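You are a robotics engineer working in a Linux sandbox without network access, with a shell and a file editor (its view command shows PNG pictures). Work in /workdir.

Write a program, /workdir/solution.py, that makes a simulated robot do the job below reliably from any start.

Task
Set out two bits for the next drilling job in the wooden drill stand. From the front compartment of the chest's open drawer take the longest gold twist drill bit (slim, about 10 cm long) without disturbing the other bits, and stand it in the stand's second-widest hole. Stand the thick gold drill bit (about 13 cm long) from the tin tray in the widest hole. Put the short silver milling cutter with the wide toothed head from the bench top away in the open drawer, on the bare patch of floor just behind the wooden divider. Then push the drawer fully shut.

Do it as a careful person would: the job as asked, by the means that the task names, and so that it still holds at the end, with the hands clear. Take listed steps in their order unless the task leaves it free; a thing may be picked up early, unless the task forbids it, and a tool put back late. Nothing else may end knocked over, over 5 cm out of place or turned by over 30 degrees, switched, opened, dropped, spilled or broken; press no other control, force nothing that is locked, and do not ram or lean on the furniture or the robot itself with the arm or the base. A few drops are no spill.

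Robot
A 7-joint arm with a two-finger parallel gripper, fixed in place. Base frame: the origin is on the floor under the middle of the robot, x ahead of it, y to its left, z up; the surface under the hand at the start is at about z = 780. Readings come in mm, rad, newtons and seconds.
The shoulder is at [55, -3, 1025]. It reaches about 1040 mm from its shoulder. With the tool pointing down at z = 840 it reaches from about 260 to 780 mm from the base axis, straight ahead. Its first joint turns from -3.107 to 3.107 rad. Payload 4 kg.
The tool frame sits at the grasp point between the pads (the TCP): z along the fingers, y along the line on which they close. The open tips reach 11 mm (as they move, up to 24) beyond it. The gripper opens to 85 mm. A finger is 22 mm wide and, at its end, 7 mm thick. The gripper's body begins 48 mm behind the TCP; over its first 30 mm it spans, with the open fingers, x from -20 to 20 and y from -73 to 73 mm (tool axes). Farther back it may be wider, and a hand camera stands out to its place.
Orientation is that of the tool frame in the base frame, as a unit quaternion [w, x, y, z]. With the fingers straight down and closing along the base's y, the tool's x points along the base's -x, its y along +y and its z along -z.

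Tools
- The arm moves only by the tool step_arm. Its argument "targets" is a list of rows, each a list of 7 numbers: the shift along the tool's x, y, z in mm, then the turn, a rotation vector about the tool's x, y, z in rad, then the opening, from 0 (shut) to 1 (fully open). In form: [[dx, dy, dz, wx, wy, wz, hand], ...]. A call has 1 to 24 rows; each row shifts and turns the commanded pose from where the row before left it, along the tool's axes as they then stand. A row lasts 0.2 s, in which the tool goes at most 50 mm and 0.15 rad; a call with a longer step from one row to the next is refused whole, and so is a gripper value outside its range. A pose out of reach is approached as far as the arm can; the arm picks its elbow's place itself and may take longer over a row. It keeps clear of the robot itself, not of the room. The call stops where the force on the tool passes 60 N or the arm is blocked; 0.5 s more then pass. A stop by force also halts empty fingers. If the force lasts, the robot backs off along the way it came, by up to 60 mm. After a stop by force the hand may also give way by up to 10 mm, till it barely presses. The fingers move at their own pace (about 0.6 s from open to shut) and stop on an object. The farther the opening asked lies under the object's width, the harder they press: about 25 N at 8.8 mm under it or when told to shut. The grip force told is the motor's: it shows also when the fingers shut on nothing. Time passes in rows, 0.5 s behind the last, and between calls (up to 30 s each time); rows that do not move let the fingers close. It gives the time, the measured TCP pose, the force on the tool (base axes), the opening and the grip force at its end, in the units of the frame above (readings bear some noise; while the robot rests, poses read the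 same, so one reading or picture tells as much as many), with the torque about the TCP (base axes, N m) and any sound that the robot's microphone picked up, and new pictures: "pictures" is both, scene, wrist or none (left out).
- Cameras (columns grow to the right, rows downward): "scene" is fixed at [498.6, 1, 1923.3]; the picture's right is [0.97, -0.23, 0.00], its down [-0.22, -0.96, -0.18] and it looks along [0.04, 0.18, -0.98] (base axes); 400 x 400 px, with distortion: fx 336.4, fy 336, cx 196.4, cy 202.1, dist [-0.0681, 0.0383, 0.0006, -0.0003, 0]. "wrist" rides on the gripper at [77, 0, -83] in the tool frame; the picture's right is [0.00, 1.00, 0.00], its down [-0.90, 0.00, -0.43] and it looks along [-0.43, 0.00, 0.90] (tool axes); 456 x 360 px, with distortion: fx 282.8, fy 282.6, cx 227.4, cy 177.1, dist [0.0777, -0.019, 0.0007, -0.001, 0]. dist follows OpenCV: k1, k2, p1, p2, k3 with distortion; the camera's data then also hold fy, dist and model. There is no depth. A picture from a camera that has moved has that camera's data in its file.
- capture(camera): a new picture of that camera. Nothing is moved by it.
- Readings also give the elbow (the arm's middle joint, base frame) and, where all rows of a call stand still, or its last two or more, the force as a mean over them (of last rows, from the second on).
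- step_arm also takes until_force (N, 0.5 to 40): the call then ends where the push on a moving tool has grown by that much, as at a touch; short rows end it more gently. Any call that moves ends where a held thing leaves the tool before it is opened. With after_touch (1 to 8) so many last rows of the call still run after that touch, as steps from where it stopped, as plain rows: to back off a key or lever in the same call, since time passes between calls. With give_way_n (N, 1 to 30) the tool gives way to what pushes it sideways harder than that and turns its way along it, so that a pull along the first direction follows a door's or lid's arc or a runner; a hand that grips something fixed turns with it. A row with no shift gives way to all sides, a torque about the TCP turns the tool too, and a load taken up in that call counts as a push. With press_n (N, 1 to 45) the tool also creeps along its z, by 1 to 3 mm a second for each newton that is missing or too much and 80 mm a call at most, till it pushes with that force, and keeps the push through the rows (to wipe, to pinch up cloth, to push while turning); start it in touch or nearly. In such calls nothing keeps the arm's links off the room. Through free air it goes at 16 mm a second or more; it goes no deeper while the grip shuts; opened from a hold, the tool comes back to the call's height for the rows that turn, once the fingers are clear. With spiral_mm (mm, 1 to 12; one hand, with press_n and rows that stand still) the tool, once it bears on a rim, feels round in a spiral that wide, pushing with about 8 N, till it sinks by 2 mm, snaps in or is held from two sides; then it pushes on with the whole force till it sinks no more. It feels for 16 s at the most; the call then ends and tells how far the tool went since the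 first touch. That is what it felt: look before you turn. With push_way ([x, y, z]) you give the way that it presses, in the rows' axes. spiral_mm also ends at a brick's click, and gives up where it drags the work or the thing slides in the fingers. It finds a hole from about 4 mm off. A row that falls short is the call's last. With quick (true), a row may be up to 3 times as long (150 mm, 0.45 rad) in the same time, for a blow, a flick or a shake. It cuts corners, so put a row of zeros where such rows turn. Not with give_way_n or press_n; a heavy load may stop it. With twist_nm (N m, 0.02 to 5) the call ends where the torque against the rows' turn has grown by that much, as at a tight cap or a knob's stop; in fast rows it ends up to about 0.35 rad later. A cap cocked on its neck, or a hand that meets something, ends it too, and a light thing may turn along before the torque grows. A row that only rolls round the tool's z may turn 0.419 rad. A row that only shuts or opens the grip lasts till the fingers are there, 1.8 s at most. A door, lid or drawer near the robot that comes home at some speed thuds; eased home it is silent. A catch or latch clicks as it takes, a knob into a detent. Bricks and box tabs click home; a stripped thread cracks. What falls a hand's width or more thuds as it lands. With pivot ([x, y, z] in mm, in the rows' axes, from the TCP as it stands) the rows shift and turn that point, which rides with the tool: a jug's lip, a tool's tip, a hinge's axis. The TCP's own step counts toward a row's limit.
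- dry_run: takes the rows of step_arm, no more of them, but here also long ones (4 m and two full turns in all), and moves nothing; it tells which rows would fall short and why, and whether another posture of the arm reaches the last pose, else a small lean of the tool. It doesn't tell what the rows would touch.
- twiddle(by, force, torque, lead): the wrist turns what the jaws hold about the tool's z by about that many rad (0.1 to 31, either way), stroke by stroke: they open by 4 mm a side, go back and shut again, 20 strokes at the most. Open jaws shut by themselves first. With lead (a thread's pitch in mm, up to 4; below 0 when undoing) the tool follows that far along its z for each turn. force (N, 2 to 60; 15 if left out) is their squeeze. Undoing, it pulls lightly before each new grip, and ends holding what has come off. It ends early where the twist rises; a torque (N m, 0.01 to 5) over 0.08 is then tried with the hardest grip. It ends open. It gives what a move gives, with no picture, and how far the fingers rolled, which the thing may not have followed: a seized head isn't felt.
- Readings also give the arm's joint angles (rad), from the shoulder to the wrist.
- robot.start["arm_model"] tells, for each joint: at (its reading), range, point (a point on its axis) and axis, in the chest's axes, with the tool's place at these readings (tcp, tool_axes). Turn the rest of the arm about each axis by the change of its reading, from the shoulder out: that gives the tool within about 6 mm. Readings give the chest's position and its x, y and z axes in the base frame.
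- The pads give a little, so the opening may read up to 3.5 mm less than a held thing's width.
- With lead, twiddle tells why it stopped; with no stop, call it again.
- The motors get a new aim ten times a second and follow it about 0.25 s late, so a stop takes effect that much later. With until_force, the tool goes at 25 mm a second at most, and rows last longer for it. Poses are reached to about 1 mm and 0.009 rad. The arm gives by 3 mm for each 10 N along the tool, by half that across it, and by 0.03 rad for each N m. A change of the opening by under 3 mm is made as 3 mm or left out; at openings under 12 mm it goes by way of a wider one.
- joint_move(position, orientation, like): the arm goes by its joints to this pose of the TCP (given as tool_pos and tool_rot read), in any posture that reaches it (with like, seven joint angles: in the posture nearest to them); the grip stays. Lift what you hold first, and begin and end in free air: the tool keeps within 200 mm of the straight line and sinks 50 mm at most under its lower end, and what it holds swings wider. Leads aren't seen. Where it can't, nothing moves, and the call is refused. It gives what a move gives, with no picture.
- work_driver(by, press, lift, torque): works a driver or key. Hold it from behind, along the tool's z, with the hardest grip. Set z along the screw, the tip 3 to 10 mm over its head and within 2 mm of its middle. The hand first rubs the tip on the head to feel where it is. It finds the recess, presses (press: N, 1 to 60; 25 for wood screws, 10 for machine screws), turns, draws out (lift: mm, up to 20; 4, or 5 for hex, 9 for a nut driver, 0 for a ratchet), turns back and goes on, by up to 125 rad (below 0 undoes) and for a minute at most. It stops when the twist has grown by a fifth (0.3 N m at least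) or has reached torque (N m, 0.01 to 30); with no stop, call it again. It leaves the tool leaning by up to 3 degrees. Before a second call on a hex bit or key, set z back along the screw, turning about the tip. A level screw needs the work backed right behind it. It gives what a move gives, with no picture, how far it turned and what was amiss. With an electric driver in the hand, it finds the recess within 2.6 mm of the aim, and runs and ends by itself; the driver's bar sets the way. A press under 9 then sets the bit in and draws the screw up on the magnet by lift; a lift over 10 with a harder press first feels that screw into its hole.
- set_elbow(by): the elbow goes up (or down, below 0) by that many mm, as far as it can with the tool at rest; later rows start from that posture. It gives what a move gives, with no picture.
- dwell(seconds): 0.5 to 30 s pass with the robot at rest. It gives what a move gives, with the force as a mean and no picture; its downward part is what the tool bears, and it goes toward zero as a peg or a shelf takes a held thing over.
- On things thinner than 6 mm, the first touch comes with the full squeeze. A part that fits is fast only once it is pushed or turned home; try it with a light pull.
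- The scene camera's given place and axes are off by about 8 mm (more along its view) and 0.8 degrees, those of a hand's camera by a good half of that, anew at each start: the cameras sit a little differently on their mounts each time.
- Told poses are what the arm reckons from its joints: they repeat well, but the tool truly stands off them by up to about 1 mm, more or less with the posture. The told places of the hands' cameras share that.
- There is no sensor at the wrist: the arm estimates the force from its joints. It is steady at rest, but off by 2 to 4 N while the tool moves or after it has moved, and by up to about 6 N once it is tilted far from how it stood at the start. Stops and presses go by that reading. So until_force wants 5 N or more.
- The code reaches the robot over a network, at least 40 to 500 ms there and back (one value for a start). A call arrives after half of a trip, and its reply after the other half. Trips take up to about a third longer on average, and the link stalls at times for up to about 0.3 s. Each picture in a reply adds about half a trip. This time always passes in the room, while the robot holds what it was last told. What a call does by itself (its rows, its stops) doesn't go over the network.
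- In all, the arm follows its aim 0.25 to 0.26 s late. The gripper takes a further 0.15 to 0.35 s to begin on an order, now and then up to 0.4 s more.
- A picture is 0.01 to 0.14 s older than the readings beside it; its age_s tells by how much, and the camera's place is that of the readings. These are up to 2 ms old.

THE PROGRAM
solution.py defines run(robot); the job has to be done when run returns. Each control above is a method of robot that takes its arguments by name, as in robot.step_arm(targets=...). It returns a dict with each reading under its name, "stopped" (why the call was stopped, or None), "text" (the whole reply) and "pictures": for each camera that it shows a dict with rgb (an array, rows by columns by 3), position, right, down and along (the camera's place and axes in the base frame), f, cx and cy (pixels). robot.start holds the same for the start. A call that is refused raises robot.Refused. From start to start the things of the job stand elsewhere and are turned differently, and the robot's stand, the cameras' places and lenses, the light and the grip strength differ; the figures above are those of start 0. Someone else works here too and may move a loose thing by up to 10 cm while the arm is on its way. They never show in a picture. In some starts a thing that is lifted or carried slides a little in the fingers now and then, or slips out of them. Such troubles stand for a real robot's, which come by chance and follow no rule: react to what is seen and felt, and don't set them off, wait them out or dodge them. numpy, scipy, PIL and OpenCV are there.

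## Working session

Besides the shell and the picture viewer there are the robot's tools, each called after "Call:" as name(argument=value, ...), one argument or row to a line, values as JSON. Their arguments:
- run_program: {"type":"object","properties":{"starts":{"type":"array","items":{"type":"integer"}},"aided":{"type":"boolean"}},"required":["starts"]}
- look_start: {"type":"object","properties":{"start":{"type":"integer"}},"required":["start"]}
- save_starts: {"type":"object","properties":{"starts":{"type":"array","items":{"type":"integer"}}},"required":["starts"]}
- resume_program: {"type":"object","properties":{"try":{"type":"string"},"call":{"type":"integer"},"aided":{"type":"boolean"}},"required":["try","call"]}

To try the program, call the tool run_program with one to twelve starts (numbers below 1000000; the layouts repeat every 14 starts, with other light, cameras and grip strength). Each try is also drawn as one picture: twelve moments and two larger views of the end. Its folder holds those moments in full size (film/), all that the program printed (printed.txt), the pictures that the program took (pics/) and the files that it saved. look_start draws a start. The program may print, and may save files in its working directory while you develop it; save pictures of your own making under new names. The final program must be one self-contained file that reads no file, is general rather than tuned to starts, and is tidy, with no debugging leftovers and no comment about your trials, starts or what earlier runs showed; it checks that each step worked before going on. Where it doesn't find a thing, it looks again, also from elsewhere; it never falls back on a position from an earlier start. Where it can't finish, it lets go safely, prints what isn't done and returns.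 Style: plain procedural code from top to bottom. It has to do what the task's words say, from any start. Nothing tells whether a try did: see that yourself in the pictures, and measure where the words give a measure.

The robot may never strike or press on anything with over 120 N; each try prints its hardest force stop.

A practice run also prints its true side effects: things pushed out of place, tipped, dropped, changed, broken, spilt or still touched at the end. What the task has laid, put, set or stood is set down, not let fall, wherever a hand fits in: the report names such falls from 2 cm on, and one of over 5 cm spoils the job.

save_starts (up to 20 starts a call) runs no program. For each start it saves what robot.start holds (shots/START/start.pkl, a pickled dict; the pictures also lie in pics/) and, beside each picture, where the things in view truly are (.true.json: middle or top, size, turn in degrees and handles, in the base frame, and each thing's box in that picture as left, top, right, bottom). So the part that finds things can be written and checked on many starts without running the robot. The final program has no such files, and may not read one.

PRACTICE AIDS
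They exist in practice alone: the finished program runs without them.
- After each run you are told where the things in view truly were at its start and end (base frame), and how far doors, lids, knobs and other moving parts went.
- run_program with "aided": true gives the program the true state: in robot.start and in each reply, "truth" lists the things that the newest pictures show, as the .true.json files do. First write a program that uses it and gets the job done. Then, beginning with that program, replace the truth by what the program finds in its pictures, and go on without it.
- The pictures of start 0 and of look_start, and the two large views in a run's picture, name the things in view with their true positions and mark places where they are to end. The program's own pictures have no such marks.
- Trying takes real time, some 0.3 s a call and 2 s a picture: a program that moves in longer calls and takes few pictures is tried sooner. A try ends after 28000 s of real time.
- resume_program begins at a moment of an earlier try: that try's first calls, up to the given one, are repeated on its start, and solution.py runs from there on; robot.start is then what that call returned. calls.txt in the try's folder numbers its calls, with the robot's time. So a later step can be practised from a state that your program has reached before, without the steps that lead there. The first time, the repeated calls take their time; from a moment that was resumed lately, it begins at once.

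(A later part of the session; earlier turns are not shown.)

Call:
run_program(
  starts=[208,209,210,211,212,213,216,220],
)

```text
start 208: the program ran to its end; ended at 257 s after 121 calls; force stops 0; side effects: none; picture: runs/036_start208/film.png
truly, at the start (base frame, mm): 6.8 mm twist drill bit middle [606.0, 211.0, 1015.0], turned -42.0 degrees; 8 mm hole of the drill stand top [451.0, 445.0, 790.0], turned 80.0 degrees; used 10 mm twist drill bit middle [634.0, -162.0, 789.0], turned -84.0 degrees; 10 mm hole of the drill stand top [456.0, 475.0, 790.0], turned 80.0 degrees; T-slot mill middle [478.0, 109.0, 788.0], turned 158.0 degrees; drill drawer middle [689.0, 150.0, 1051.0], slid to 232.0 (shut 0.0, open 285.0); 9 mm twist drill bit middle [623.0, 239.0, 1015.0], turned -22.0 degrees; 5.5 mm twist drill bit middle [620.0, 228.0, 1008.0], turned 9.0 degrees; 4.5 mm twist drill bit middle [618.0, 266.0, 1007.0], turned 1.0 degrees; corner rounding mill middle [618.0, 159.0, 1012.0], turned 11.0 degrees; end mill middle [630.0, 175.0, 1010.0], turned 10.0 degrees; centre drill middle [647.0, 210.0, 1010.0], turned 11.0 degrees
truly, at the end (base frame, mm): 6.8 mm twist drill bit middle [451.0, 447.0, 837.0], turned 79.0 degrees; used 10 mm twist drill bit middle [456.0, 475.0, 856.0], turned 80.0 degrees; drill drawer middle [921.0, 150.0, 1051.0], slid to 0.0 (shut 0.0, open 285.0); hand tool drawer middle [921.0, 150.0, 1198.0], slid to 0.0 (shut 0.0, open 285.0); ear defenders middle [950.0, 150.0, 1346.0], turned -75.0 degrees; odds and ends drawer middle [919.0, 150.0, 874.0], slid to 0.0 (shut 0.0, open 285.0); centre punch middle [650.0, 20.0, 785.0], turned -22.0 degrees; left eye shield middle [804.0, -223.0,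 995.0], turned to -0.0 degrees (shut 0.0, open 95.0); digital caliper middle [670.0, 445.0, 784.0], turned -90.0 degrees
truly, parts that move: drill drawer slides from 0 (shut) to 285 (open) mm: 232 at the start, -0 to 232 on the way, 0 at the end; parts scale tare button slides from 0 (shut) to 2 (open) mm: -0 at the start, -0 to -0 on the way, -0 at the end; caliper slider slides from 0 (shut) to 140 (open) mm: 0 at the start, 0 to 0 on the way, 0 at the end; 3-8 mm drill case lid turns from 0 (shut) to 150 (open) degrees: -0 at the start, -0 to -0 on the way, -0 at the end; left eye shield turns from 0 (shut) to 95 (open) degrees: -0 at the start, -0 to -0 on the way, -0 at the end; left tool rest slides from 0 (shut) to 14 (open) mm: 0 at the start, 0 to 0 on the way, 0 at the end; left tool rest knob turns from 0 (shut) to 90 (open) degrees: 0 at the start, 0 to 0 on the way, 0 at the end; hand tool drawer slides from 0 (shut) to 285 (open) mm: 0 at the start, 0 to 0 on the way, 0 at the end
Done.

start 209: the program ran to its end; ended at 258 s after 126 calls; force stops 0; side effects: none; picture: runs/036_start209/film.png
truly, at the start (base frame, mm): 6.8 mm twist drill bit middle [606.0, 311.0, 1015.0], turned -42.0 degrees; 8 mm hole of the drill stand top [434.0, 515.0, 790.0], turned 63.0 degrees; used 10 mm twist drill bit middle [634.0, -62.0, 789.0], turned -84.0 degrees; 10 mm hole of the drill stand top [447.0, 541.0, 790.0], turned 63.0 degrees; T-slot mill middle [412.0, 208.0, 788.0], turned -23.0 degrees; drill drawer back compartment top [722.0, 222.0, 1005.0], turned -90.0 degrees; drill drawer middle [689.0, 250.0, 1051.0], slid to 232.0 (shut 0.0, open 285.0); 4 mm twist drill bit middle [393.0, 434.0, 827.0], turned -118.0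 degrees; 5 mm twist drill bit middle [407.0, 461.0, 833.0], turned 11.0 degrees; 3 mm twist drill bit middle [594.0, 245.0, 1009.0], turned 11.0 degrees; 3.5 mm twist drill bit middle [595.0, 241.0, 1007.0], turned 27.0 degrees
truly, at the end (base frame, mm): 6.8 mm twist drill bit middle [434.0, 520.0, 837.0], turned -148.0 degrees; 8 mm hole of the drill stand top [435.0, 520.0, 790.0], turned 64.0 degrees; used 10 mm twist drill bit middle [448.0, 547.0, 856.0], turned 66.0 degrees; 10 mm hole of the drill stand top [448.0, 547.0, 790.0], turned 64.0 degrees; drill drawer middle [921.0, 250.0, 1051.0], slid to 0.0 (shut 0.0, open 285.0); hand tool drawer middle [921.0, 250.0, 1198.0], slid to 0.0 (shut 0.0, open 285.0); ear defenders middle [950.0, 250.0, 1346.0], turned -75.0 degrees; odds and ends drawer middle [919.0, 250.0, 874.0], slid to 0.0 (shut 0.0, open 285.0); centre punch middle [650.0, 120.0, 785.0], turned -22.0 degrees; left eye shield middle [804.0, -123.0, 995.0], turned to -0.0 degrees (shut 0.0, open 95.0); digital caliper middle [670.0, 545.0, 784.0], turned -90.0 degrees
truly, parts that move: drill drawer slides from 0 (shut) to 285 (open) mm: 232 at the start, -0 to 232 on the way, 0 at the end; caliper slider slides from 0 (shut) to 140 (open) mm: 0 at the start, 0 to 0 on the way, 0 at the end; left eye shield turns from 0 (shut) to 95 (open) degrees: -0 at the start, -0 to -0 on the way, -0 at the end; left tool rest slides from 0 (shut) to 14 (open) mm: 0 at the start, 0 to 0 on the way, 0 at the end; parts scale tare button slides from 0 (shut) to 2 (open) mm: -0 at the start, -0 to -0 on the way, -0 at the end; hand tool drawer slides from 0 (shut) to 285 (open) mm: 0 at the start, 0 to 0 on the way, 0 at the end; odds and ends drawer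 slides from 0 (shut) to 285 (open) mm: 0 at the start, 0 to 0 on the way, 0 at the end
Done.

start 210: the program ran to its end; ended at 294 s after 144 calls; force stops 0; side effects: none; picture: runs/036_start210/film.png
truly, at the start (base frame, mm): 6.8 mm twist drill bit middle [556.0, 261.0, 1015.0], turned -42.0 degrees; 8 mm hole of the drill stand top [402.0, 415.0, 790.0], turned -77.0 degrees; used 10 mm twist drill bit middle [584.0, -112.0, 789.0], turned -84.0 degrees; 10 mm hole of the drill stand top [408.0, 385.0, 790.0], turned -77.0 degrees; T-slot mill middle [337.0, 145.0, 788.0], turned -55.0 degrees; drill drawer middle [639.0, 200.0, 1051.0], slid to 232.0 (shut 0.0, open 285.0); centre drill middle [597.0, 260.0, 1010.0], turned 11.0 degrees; 5.5 mm twist drill bit middle [570.0, 279.0, 1008.0], turned 9.0 degrees; 9 mm twist drill bit middle [573.0, 289.0, 1015.0], turned -22.0 degrees; roughing end mill middle [688.0, 229.0, 1010.0], turned 1.0 degrees; used 6.5 mm twist drill bit middle [522.0, -100.0, 787.0], turned -88.0 degrees; 4 mm twist drill bit middle [536.0, -90.0, 786.0], turned -87.0 degrees
truly, at the end (base frame, mm): 8 mm hole of the drill stand top [403.0, 417.0, 790.0], turned -77.0 degrees; used 10 mm twist drill bit middle [410.0, 388.0, 856.0], turned -80.0 degrees; 10 mm hole of the drill stand top [410.0, 388.0, 790.0], turned -77.0 degrees; drill drawer middle [871.0, 200.0, 1051.0], slid to 0.0 (shut 0.0, open 285.0); hand tool drawer middle [871.0, 200.0, 1198.0], slid to 0.0 (shut 0.0, open 285.0); ear defenders middle [900.0, 200.0, 1346.0], turned -75.0 degrees; odds and ends drawer middle [869.0, 200.0, 874.0], slid to 0.0 (shut 0.0, open 285.0); centre punch middle [600.0, 70.0, 785.0],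 turned -22.0 degrees; left eye shield middle [754.0, -173.0, 995.0], turned to -0.0 degrees (shut 0.0, open 95.0); digital caliper middle [619.0, 495.0, 784.0], turned -90.0 degrees
truly, parts that move: drill drawer slides from 0 (shut) to 285 (open) mm: 232 at the start, -0 to 232 on the way, 0 at the end; caliper slider slides from 0 (shut) to 140 (open) mm: 0 at the start, 0 to 0 on the way, 0 at the end; left eye shield turns from 0 (shut) to 95 (open) degrees: -0 at the start, -0 to -0 on the way, -0 at the end; left tool rest slides from 0 (shut) to 14 (open) mm: 0 at the start, 0 to 0 on the way, 0 at the end; left tool rest knob turns from 0 (shut) to 90 (open) degrees: 0 at the start, 0 to 0 on the way, 0 at the end; grinder switch turns from -7 (shut) to 7 (open) degrees: -7 at the start, -7 to -7 on the way, -7 at the end; hand tool drawer slides from 0 (shut) to 285 (open) mm: 0 at the start, 0 to 0 on the way, 0 at the end; odds and ends drawer slides from 0 (shut) to 285 (open) mm: 0 at the start, 0 to 0 on the way, 0 at the end
Done.

start 211: the program ran to its end; ended at 252 s after 124 calls; force stops 0; side effects: none; picture: runs/036_start211/film.png
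truly, at the start (base frame, mm): 8 mm hole of the drill stand top [380.0, 525.0, 790.0], turned 53.0 degrees; used 10 mm twist drill bit middle [584.0, -62.0, 789.0], turned -84.0 degrees; 10 mm hole of the drill stand top [398.0, 549.0, 790.0], turned 53.0 degrees; T-slot mill middle [371.0, 196.0, 788.0], turned 75.0 degrees; drill drawer back compartment top [672.0, 222.0, 1005.0], turned -90.0 degrees; drill drawer middle [639.0, 250.0, 1051.0], slid to 232.0 (shut 0.0, open 285.0); 4 mm twist drill bit middle [326.0, 453.0, 827.0], turned -128.0 degrees; 5 mm twist drill bit middle [344.0, 477.0, 833.0], turned 1.0 degrees
truly, at the end (base frame, mm): 6.8 mm twist drill bit middle [378.0, 524.0, 837.0], turned 174.0 degrees; 8 mm hole of the drill stand top [380.0, 525.0, 790.0], turned 53.0 degrees; used 10 mm twist drill bit middle [398.0, 549.0, 856.0], turned 56.0 degrees; 10 mm hole of the drill stand top [398.0, 549.0, 790.0], turned 53.0 degrees; drill drawer middle [871.0, 250.0, 1051.0], slid to 0.0 (shut 0.0, open 285.0); hand tool drawer middle [871.0, 250.0, 1198.0], slid to 0.0 (shut 0.0, open 285.0); ear defenders middle [900.0, 250.0, 1346.0], turned -75.0 degrees; odds and ends drawer middle [869.0, 250.0, 874.0], slid to 0.0 (shut 0.0, open 285.0); centre punch middle [600.0, 120.0, 785.0], turned -22.0 degrees; left eye shield middle [754.0, -123.0, 995.0], turned to -0.0 degrees (shut 0.0, open 95.0); digital caliper middle [620.0, 545.0, 784.0], turned -90.0 degrees
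truly, parts that move: drill drawer slides from 0 (shut) to 285 (open) mm: 232 at the start, -0 to 232 on the way, 0 at the end; caliper slider slides from 0 (shut) to 140 (open) mm: 0 at the start, 0 to 0 on the way, 0 at the end; parts scale tare button slides from 0 (shut) to 2 (open) mm: -0 at the start, -0 to -0 on the way, -0 at the end; left eye shield turns from 0 (shut) to 95 (open) degrees: -0 at the start, -0 to -0 on the way, -0 at the end; left tool rest slides from 0 (shut) to 14 (open) mm: 0 at the start, 0 to 0 on the way, 0 at the end; left tool rest knob turns from 0 (shut) to 90 (open) degrees: 0 at the start, 0 to 0 on the way, 0 at the end; grinder switch turns from -7 (shut) to 7 (open) degrees: -7 at the start, -7 to -7 on the way, -7 at the end; hand tool drawer slides from 0 (shut) to 285 (open) mm: 0 at the start, 0 to 0 on the way, 0 at the end
Done.

start 212: the program ran to its end; ended at 283 s after 118 calls; force stops 0; side effects: none; picture: runs/036_start212/film.png
truly, at the start (base frame, mm): 6.8 mm twist drill bit middle [556.0, 261.0, 1015.0], turned -42.0 degrees; 8 mm hole of the drill stand top [355.0, 482.0, 790.0], turned 128.0 degrees; used 10 mm twist drill bit middle [584.0, -112.0, 789.0], turned -84.0 degrees; 10 mm hole of the drill stand top [336.0, 505.0, 790.0], turned 128.0 degrees; T-slot mill middle [412.0, 131.0, 788.0], turned 137.0 degrees; drill drawer middle [639.0, 200.0, 1051.0], slid to 232.0 (shut 0.0, open 285.0); 3.5 mm twist drill bit middle [566.0, 265.0, 1007.0], turned 10.0 degrees; 5.5 mm twist drill bit middle [570.0, 278.0, 1008.0], turned 9.0 degrees; 5.5 mm twist drill bit middle [568.0, 284.0, 1008.0], turned 9.0 degrees; 9 mm twist drill bit middle [573.0, 289.0, 1015.0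], turned -22.0 degrees; centre drill middle [597.0, 260.0, 1010.0], turned 11.0 degrees; 5.5 mm twist drill bit middle [569.0, 300.0, 1008.0], turned 4.0 degrees; 4.5 mm twist drill bit middle [568.0, 316.0, 1007.0], turned 1.0 degrees; rusty lathe tool bit middle [697.0, 104.0, 1009.0], turned -3.0 degrees; rusty stub drill bit middle [711.0, 94.0, 1009.0], turned -1.0 degrees; roughing end mill middle [688.0, 229.0, 1010.0], turned 1.0 degrees
truly, at the end (base frame, mm): 6.8 mm twist drill bit middle [356.0, 487.0, 837.0], turned 157.0 degrees; 8 mm hole of the drill stand top [357.0, 487.0, 790.0], turned 125.0 degrees; used 10 mm twist drill bit middle [339.0, 511.0, 856.0], turned 127.0 degrees; 10 mm hole of the drill stand top [339.0, 511.0, 790.0], turned 125.0 degrees; drill drawer middle [871.0, 200.0, 1051.0], slid to 0.0 (shut 0.0, open 285.0); hand tool drawer middle [871.0, 200.0, 1198.0], slid to 0.0 (shut 0.0, open 285.0); ear defenders middle [900.0, 200.0, 1346.0], turned -75.0 degrees; odds and ends drawer middle [869.0, 200.0, 874.0], slid to 0.0 (shut 0.0, open 285.0); centre punch middle [600.0, 70.0, 785.0], turned -22.0 degrees; left eye shield middle [754.0, -173.0, 995.0], turned to -0.0 degrees (shut 0.0, open 95.0); digital caliper middle [620.0, 495.0, 784.0], turned -90.0 degrees
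truly, parts that move: drill drawer slides from 0 (shut) to 285 (open) mm: 232 at the start, -0 to 232 on the way, 0 at the end; parts scale tare button slides from 0 (shut) to 2 (open) mm: -0 at the start, -0 to -0 on the way, -0 at the end; caliper slider slides from 0 (shut) to 140 (open) mm: 0 at the start, 0 to 0 on the way, 0 at the end; 3-8 mm drill case lid turns from 0 (shut) to 150 (open) degrees: -0 at the start, -0 to -0 on the way, -0 at the end; left eye shield turns from 0 (shut) to 95 (open) degrees: -0 at the start, -0 to -0 on the way, -0 at the end; left tool rest slides from 0 (shut) to 14 (open) mm: 0 at the start, 0 to 0 on the way, 0 at the end; left tool rest knob turns from 0 (shut) to 90 (open) degrees: 0 at the start, 0 to 0 on the way, 0 at the end; grinder switch turns from -7 (shut) to 7 (open) degrees: -7 at the start, -7 to -7 on the way, -7 at the end
Done.

start 213: the program ran to its end; ended at 317 s after 132 calls; force stops 0; side effects: none; picture: runs/036_start213/film.png
truly, at the start (base frame, mm): 6.8 mm twist drill bit middle [556.0, 311.0, 1015.0], turned -42.0 degrees; 8 mm hole of the drill stand top [380.0, 470.0, 790.0], turned -90.0 degrees; used 10 mm twist drill bit middle [584.0, -62.0, 789.0], turned -84.0 degrees; 10 mm hole of the drill stand top [380.0, 440.0, 790.0], turned -90.0 degrees; T-slot mill middle [395.0, 179.0, 788.0], turned 60.0 degrees; drill drawer back compartment top [672.0, 222.0, 1005.0], turned -90.0 degrees; drill drawer middle [639.0, 250.0, 1051.0], slid to 232.0 (shut 0.0, open 285.0); spotting drill middle [548.0, 176.0, 1009.0], turned 4.0 degrees; spotting drill middle [567.0, 187.0, 1009.0], turned -1.0 degrees; wooden cap middle [618.0, 162.0, 1017.0], turned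 34.0 degrees; stub drill bit middle [560.0, 212.0, 1013.0], turned 7.0 degrees; transfer punch middle [571.0, 201.0, 1006.0], turned -171.0 degrees; centre drill middle [586.0, 196.0, 1008.0], turned 2.0 degrees; countersink middle [582.0, 207.0, 1008.0], turned 9.0 degrees; reamer middle [566.0, 228.0, 1008.0], turned 15.0 degrees; 3.5 mm twist drill bit middle [545.0, 241.0, 1007.0], turned 27.0 degrees
truly, at the end (base frame, mm): used 10 mm twist drill bit middle [381.0, 443.0, 856.0], turned -86.0 degrees; 10 mm hole of the drill stand top [381.0, 443.0, 790.0], turned -90.0 degrees; drill drawer middle [871.0, 250.0, 1051.0], slid to 0.0 (shut 0.0, open 285.0); hand tool drawer middle [871.0, 250.0, 1198.0], slid to 0.0 (shut 0.0, open 285.0); ear defenders middle [900.0, 250.0, 1346.0], turned -75.0 degrees; odds and ends drawer middle [869.0, 250.0, 874.0], slid to 0.0 (shut 0.0, open 285.0); centre punch middle [600.0, 120.0, 785.0], turned -22.0 degrees; left eye shield middle [754.0, -123.0, 995.0], turned to -0.0 degrees (shut 0.0, open 95.0); digital caliper middle [619.0, 545.0, 784.0], turned -90.0 degrees
truly, parts that move: drill drawer slides from 0 (shut) to 285 (open) mm: 232 at the start, -0 to 232 on the way, 0 at the end; left eye shield turns from 0 (shut) to 95 (open) degrees: -0 at the start, -0 to -0 on the way, -0 at the end; left tool rest slides from 0 (shut) to 14 (open) mm: 0 at the start, 0 to 0 on the way, 0 at the end; left tool rest knob turns from 0 (shut) to 90 (open) degrees: 0 at the start, 0 to 0 on the way, 0 at the end; hand tool drawer slides from 0 (shut) to 285 (open) mm: 0 at the start, 0 to 0 on the way, 0 at the end; odds and ends drawer slides from 0 (shut) to 285 (open) mm: 0 at the start, 0 to 0 on the way,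 0 at the end
Done.

start 216: the program ran to its end; ended at 262 s after 124 calls; force stops 0; side effects: none; picture: runs/036_start216/film.png
truly, at the start (base frame, mm): 6.8 mm twist drill bit middle [556.0, 211.0, 1015.0], turned -42.0 degrees; 8 mm hole of the drill stand top [360.0, 418.0, 790.0], turned 169.0 degrees; used 10 mm twist drill bit middle [584.0, -162.0, 789.0], turned -84.0 degrees; 10 mm hole of the drill stand top [330.0, 424.0, 790.0], turned 169.0 degrees; T-slot mill middle [409.0, 100.0, 788.0], turned 100.0 degrees; drill drawer middle [639.0, 150.0, 1051.0], slid to 232.0 (shut 0.0, open 285.0); corner rounding mill middle [568.0, 159.0, 1012.0], turned 11.0 degrees; 3.5 mm twist drill bit middle [566.0, 200.0, 1007.0], turned 11.0 degrees; 3.5 mm twist drill bit middle [566.0, 215.0, 1007.0], turned 10.0 degrees; end mill middle [580.0, 175.0, 1010.0], turned 10.0 degrees; 3.5 mm twist drill bit middle [570.0, 220.0, 1007.0], turned 9.0 degrees; 9 mm twist drill bit middle [573.0, 239.0, 1015.0], turned -22.0 degrees; 5.5 mm twist drill bit middle [570.0, 229.0, 1008.0], turned 9.0 degrees; 5.5 mm twist drill bit middle [568.0, 234.0, 1008.0], turned 9.0 degrees; 5.5 mm twist drill bit middle [569.0, 250.0, 1008.0], turned 4.0 degrees; 4.5 mm twist drill bit middle [568.0, 266.0, 1007.0], turned 1.0 degrees
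truly, at the end (base frame, mm): 6.8 mm twist drill bit middle [360.0, 423.0, 837.0], turned 168.0 degrees; 8 mm hole of the drill stand top [361.0, 423.0, 790.0], turned 167.0 degrees; used 10 mm twist drill bit middle [332.0, 430.0, 856.0], turned 165.0 degrees; 10 mm hole of the drill stand top [332.0, 430.0, 790.0], turned 167.0 degrees; drill drawer middle [871.0, 150.0, 1051.0], slid to 0.0 (shut 0.0, open 285.0); hand tool drawer middle [871.0, 150.0, 1198.0], slid to 0.0 (shut 0.0, open 285.0); ear defenders middle [900.0, 150.0, 1346.0], turned -75.0 degrees; odds and ends drawer middle [869.0, 150.0, 874.0], slid to 0.0 (shut 0.0, open 285.0); centre punch middle [600.0, 20.0, 785.0], turned -22.0 degrees; left eye shield middle [754.0, -223.0, 995.0], turned to -0.0 degrees (shut 0.0, open 95.0); 5 mm twist drill bit middle [420.0, 409.0, 833.0], turned 112.0 degrees; digital caliper middle [619.0, 445.0, 784.0], turned -90.0 degrees
truly, parts that move: drill drawer slides from 0 (shut) to 285 (open) mm: 232 at the start, -0 to 232 on the way, 0 at the end; parts scale tare button slides from 0 (shut) to 2 (open) mm: -0 at the start, -0 to -0 on the way, -0 at the end; caliper slider slides from 0 (shut) to 140 (open) mm: 0 at the start, 0 to 0 on the way, 0 at the end; left eye shield turns from 0 (shut) to 95 (open) degrees: -0 at the start, -0 to -0 on the way, -0 at the end; left tool rest slides from 0 (shut) to 14 (open) mm: 0 at the start, 0 to 0 on the way, 0 at the end; left tool rest knob turns from 0 (shut) to 90 (open) degrees: 0 at the start, 0 to 0 on the way, 0 at the end; 3-8 mm drill case lid turns from 0 (shut) to 150 (open) degrees: -0 at the start, -0 to -0 on the way, -0 at the end; hand tool drawer slides from 0 (shut) to 285 (open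) mm: 0 at the start, 0 to 0 on the way, 0 at the end
Done.

start 220: the program ran to its end; ended at 308 s after 130 calls; force stops 0; side effects: none; picture: runs/036_start220/film.png
truly, at the start (base frame, mm): 6.8 mm twist drill bit middle [556.0, 161.0, 1015.0], turned -42.0 degrees; 8 mm hole of the drill stand top [380.0, 320.0, 790.0], turned -90.0 degrees; used 10 mm twist drill bit middle [584.0, -212.0, 789.0], turned -84.0 degrees; 10 mm hole of the drill stand top [380.0, 290.0, 790.0], turned -90.0 degrees; T-slot mill middle [348.0, 51.0, 788.0], turned -97.0 degrees; drill drawer back compartment top [672.0, 72.0, 1005.0], turned -90.0 degrees; drill drawer middle [639.0, 100.0, 1051.0], slid to 232.0 (shut 0.0, open 285.0); steel dowel pin middle [543.0, -16.0, 1008.0], turned -3.0 degrees; centre finder middle [547.0, -9.0, 1007.0], turned -7.0 degrees; thread tap middle [556.0, -4.0, 1010.0], turned -4.0 degrees; spotting drill middle [548.0, 26.0, 1009.0], turned 4.0 degrees; end mill middle [562.0, 15.0, 1007.0], turned 8.0 degrees; thread tap middle [596.0, -17.0, 1007.0], turned -1.0 degrees; countersink middle [598.0, -13.0, 1008.0], turned -1.0 degrees; thread tap middle [594.0, -8.0, 1007.0], turned -2.0 degrees; spotting drill middle [567.0, 37.0, 1009.0], turned -1.0 degrees
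truly, at the end (base frame, mm): 8 mm hole of the drill stand top [378.0, 316.0, 790.0], turned -91.0 degrees; used 10 mm twist drill bit middle [378.0, 286.0, 856.0], turned -88.0 degrees; 10 mm hole of the drill stand top [378.0, 286.0, 790.0], turned -91.0 degrees; drill drawer middle [871.0, 100.0, 1051.0], slid to 0.0 (shut 0.0, open 285.0); hand tool drawer middle [871.0, 100.0, 1198.0], slid to 0.0 (shut 0.0, open 285.0); ear defenders middle [900.0, 100.0, 1346.0], turned -75.0 degrees; odds and ends drawer middle [869.0, 100.0, 874.0], slid to 0.0 (shut 0.0, open 285.0); centre punch middle [600.0, -30.0, 785.0], turned -22.0 degrees; left eye shield middle [754.0, -273.0, 995.0], turned to -0.0 degrees (shut 0.0, open 95.0); digital caliper middle [620.0, 395.0, 784.0], turned -90.0 degrees
truly, parts that move: drill drawer slides from 0 (shut) to 285 (open) mm: 232 at the start, -0 to 232 on the way, 0 at the end; parts scale tare button slides from 0 (shut) to 2 (open) mm: -0 at the start, -0 to -0 on the way, -0 at the end; caliper slider slides from 0 (shut) to 140 (open) mm: 0 at the start, 0 to 0 on the way, 0 at the end; left eye shield turns from 0 (shut) to 95 (open) degrees: -0 at the start, -0 to -0 on the way, -0 at the end; left tool rest slides from 0 (shut) to 14 (open) mm: 0 at the start, 0 to 0 on the way, 0 at the end; hand tool drawer slides from 0 (shut) to 285 (open) mm: 0 at the start, 0 to 0 on the way, 0 at the end; odds and ends drawer slides from 0 (shut) to 285 (open) mm: 0 at the start, 0 to 0 on the way, 0 at the end
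Done.
```

```bash
cd /workdir; ls dev; cat dev/build.sh; wc -l dev/p*.py solution.py
```

```text
a1.py
a2.py
a3.py
ba.py
base0.py
build.sh
cal.py
cam.py
cor.pkl
cor2.pkl
dbg.py
dist.py
e1.py
fing.py
holds.pkl
kin.py
lay.py
mont.py
o.sh
off.py
p0_head.py
p1_arm.py
p2_see.py
p3_find.py
p4_job.py
plane.py
show.py
sum.py
t.py
t0.py
t1.py
t10.py
t11.py
t12.py
t13.py
t14.py
t15.py
t16.py
t17.py
t18.py
t19.py
t2.py
t20.py
t21.py
t22.py
t23.py
t24.py
t3.py
t4.py
t5.py
t6.py
t7.py
t8.py
t9.py
t_route.py
t_st.py
tmp.png
tmp2.png
x1.py
x2.py
x3.py
x4.py
zoom.py
#!/bin/bash
# usage: build.sh parts...   -> solution.py
cd /workdir/dev; cat "$@" > ../solution.py; python3 -m py_compile ../solution.py && wc -l ../solution.py
   105 dev/p0_head.py
   353 dev/p1_arm.py
   190 dev/p2_see.py
   342 dev/p3_find.py
   584 dev/p4_job.py
    45 dev/plane.py
  1614 solution.py
  3233 total
```

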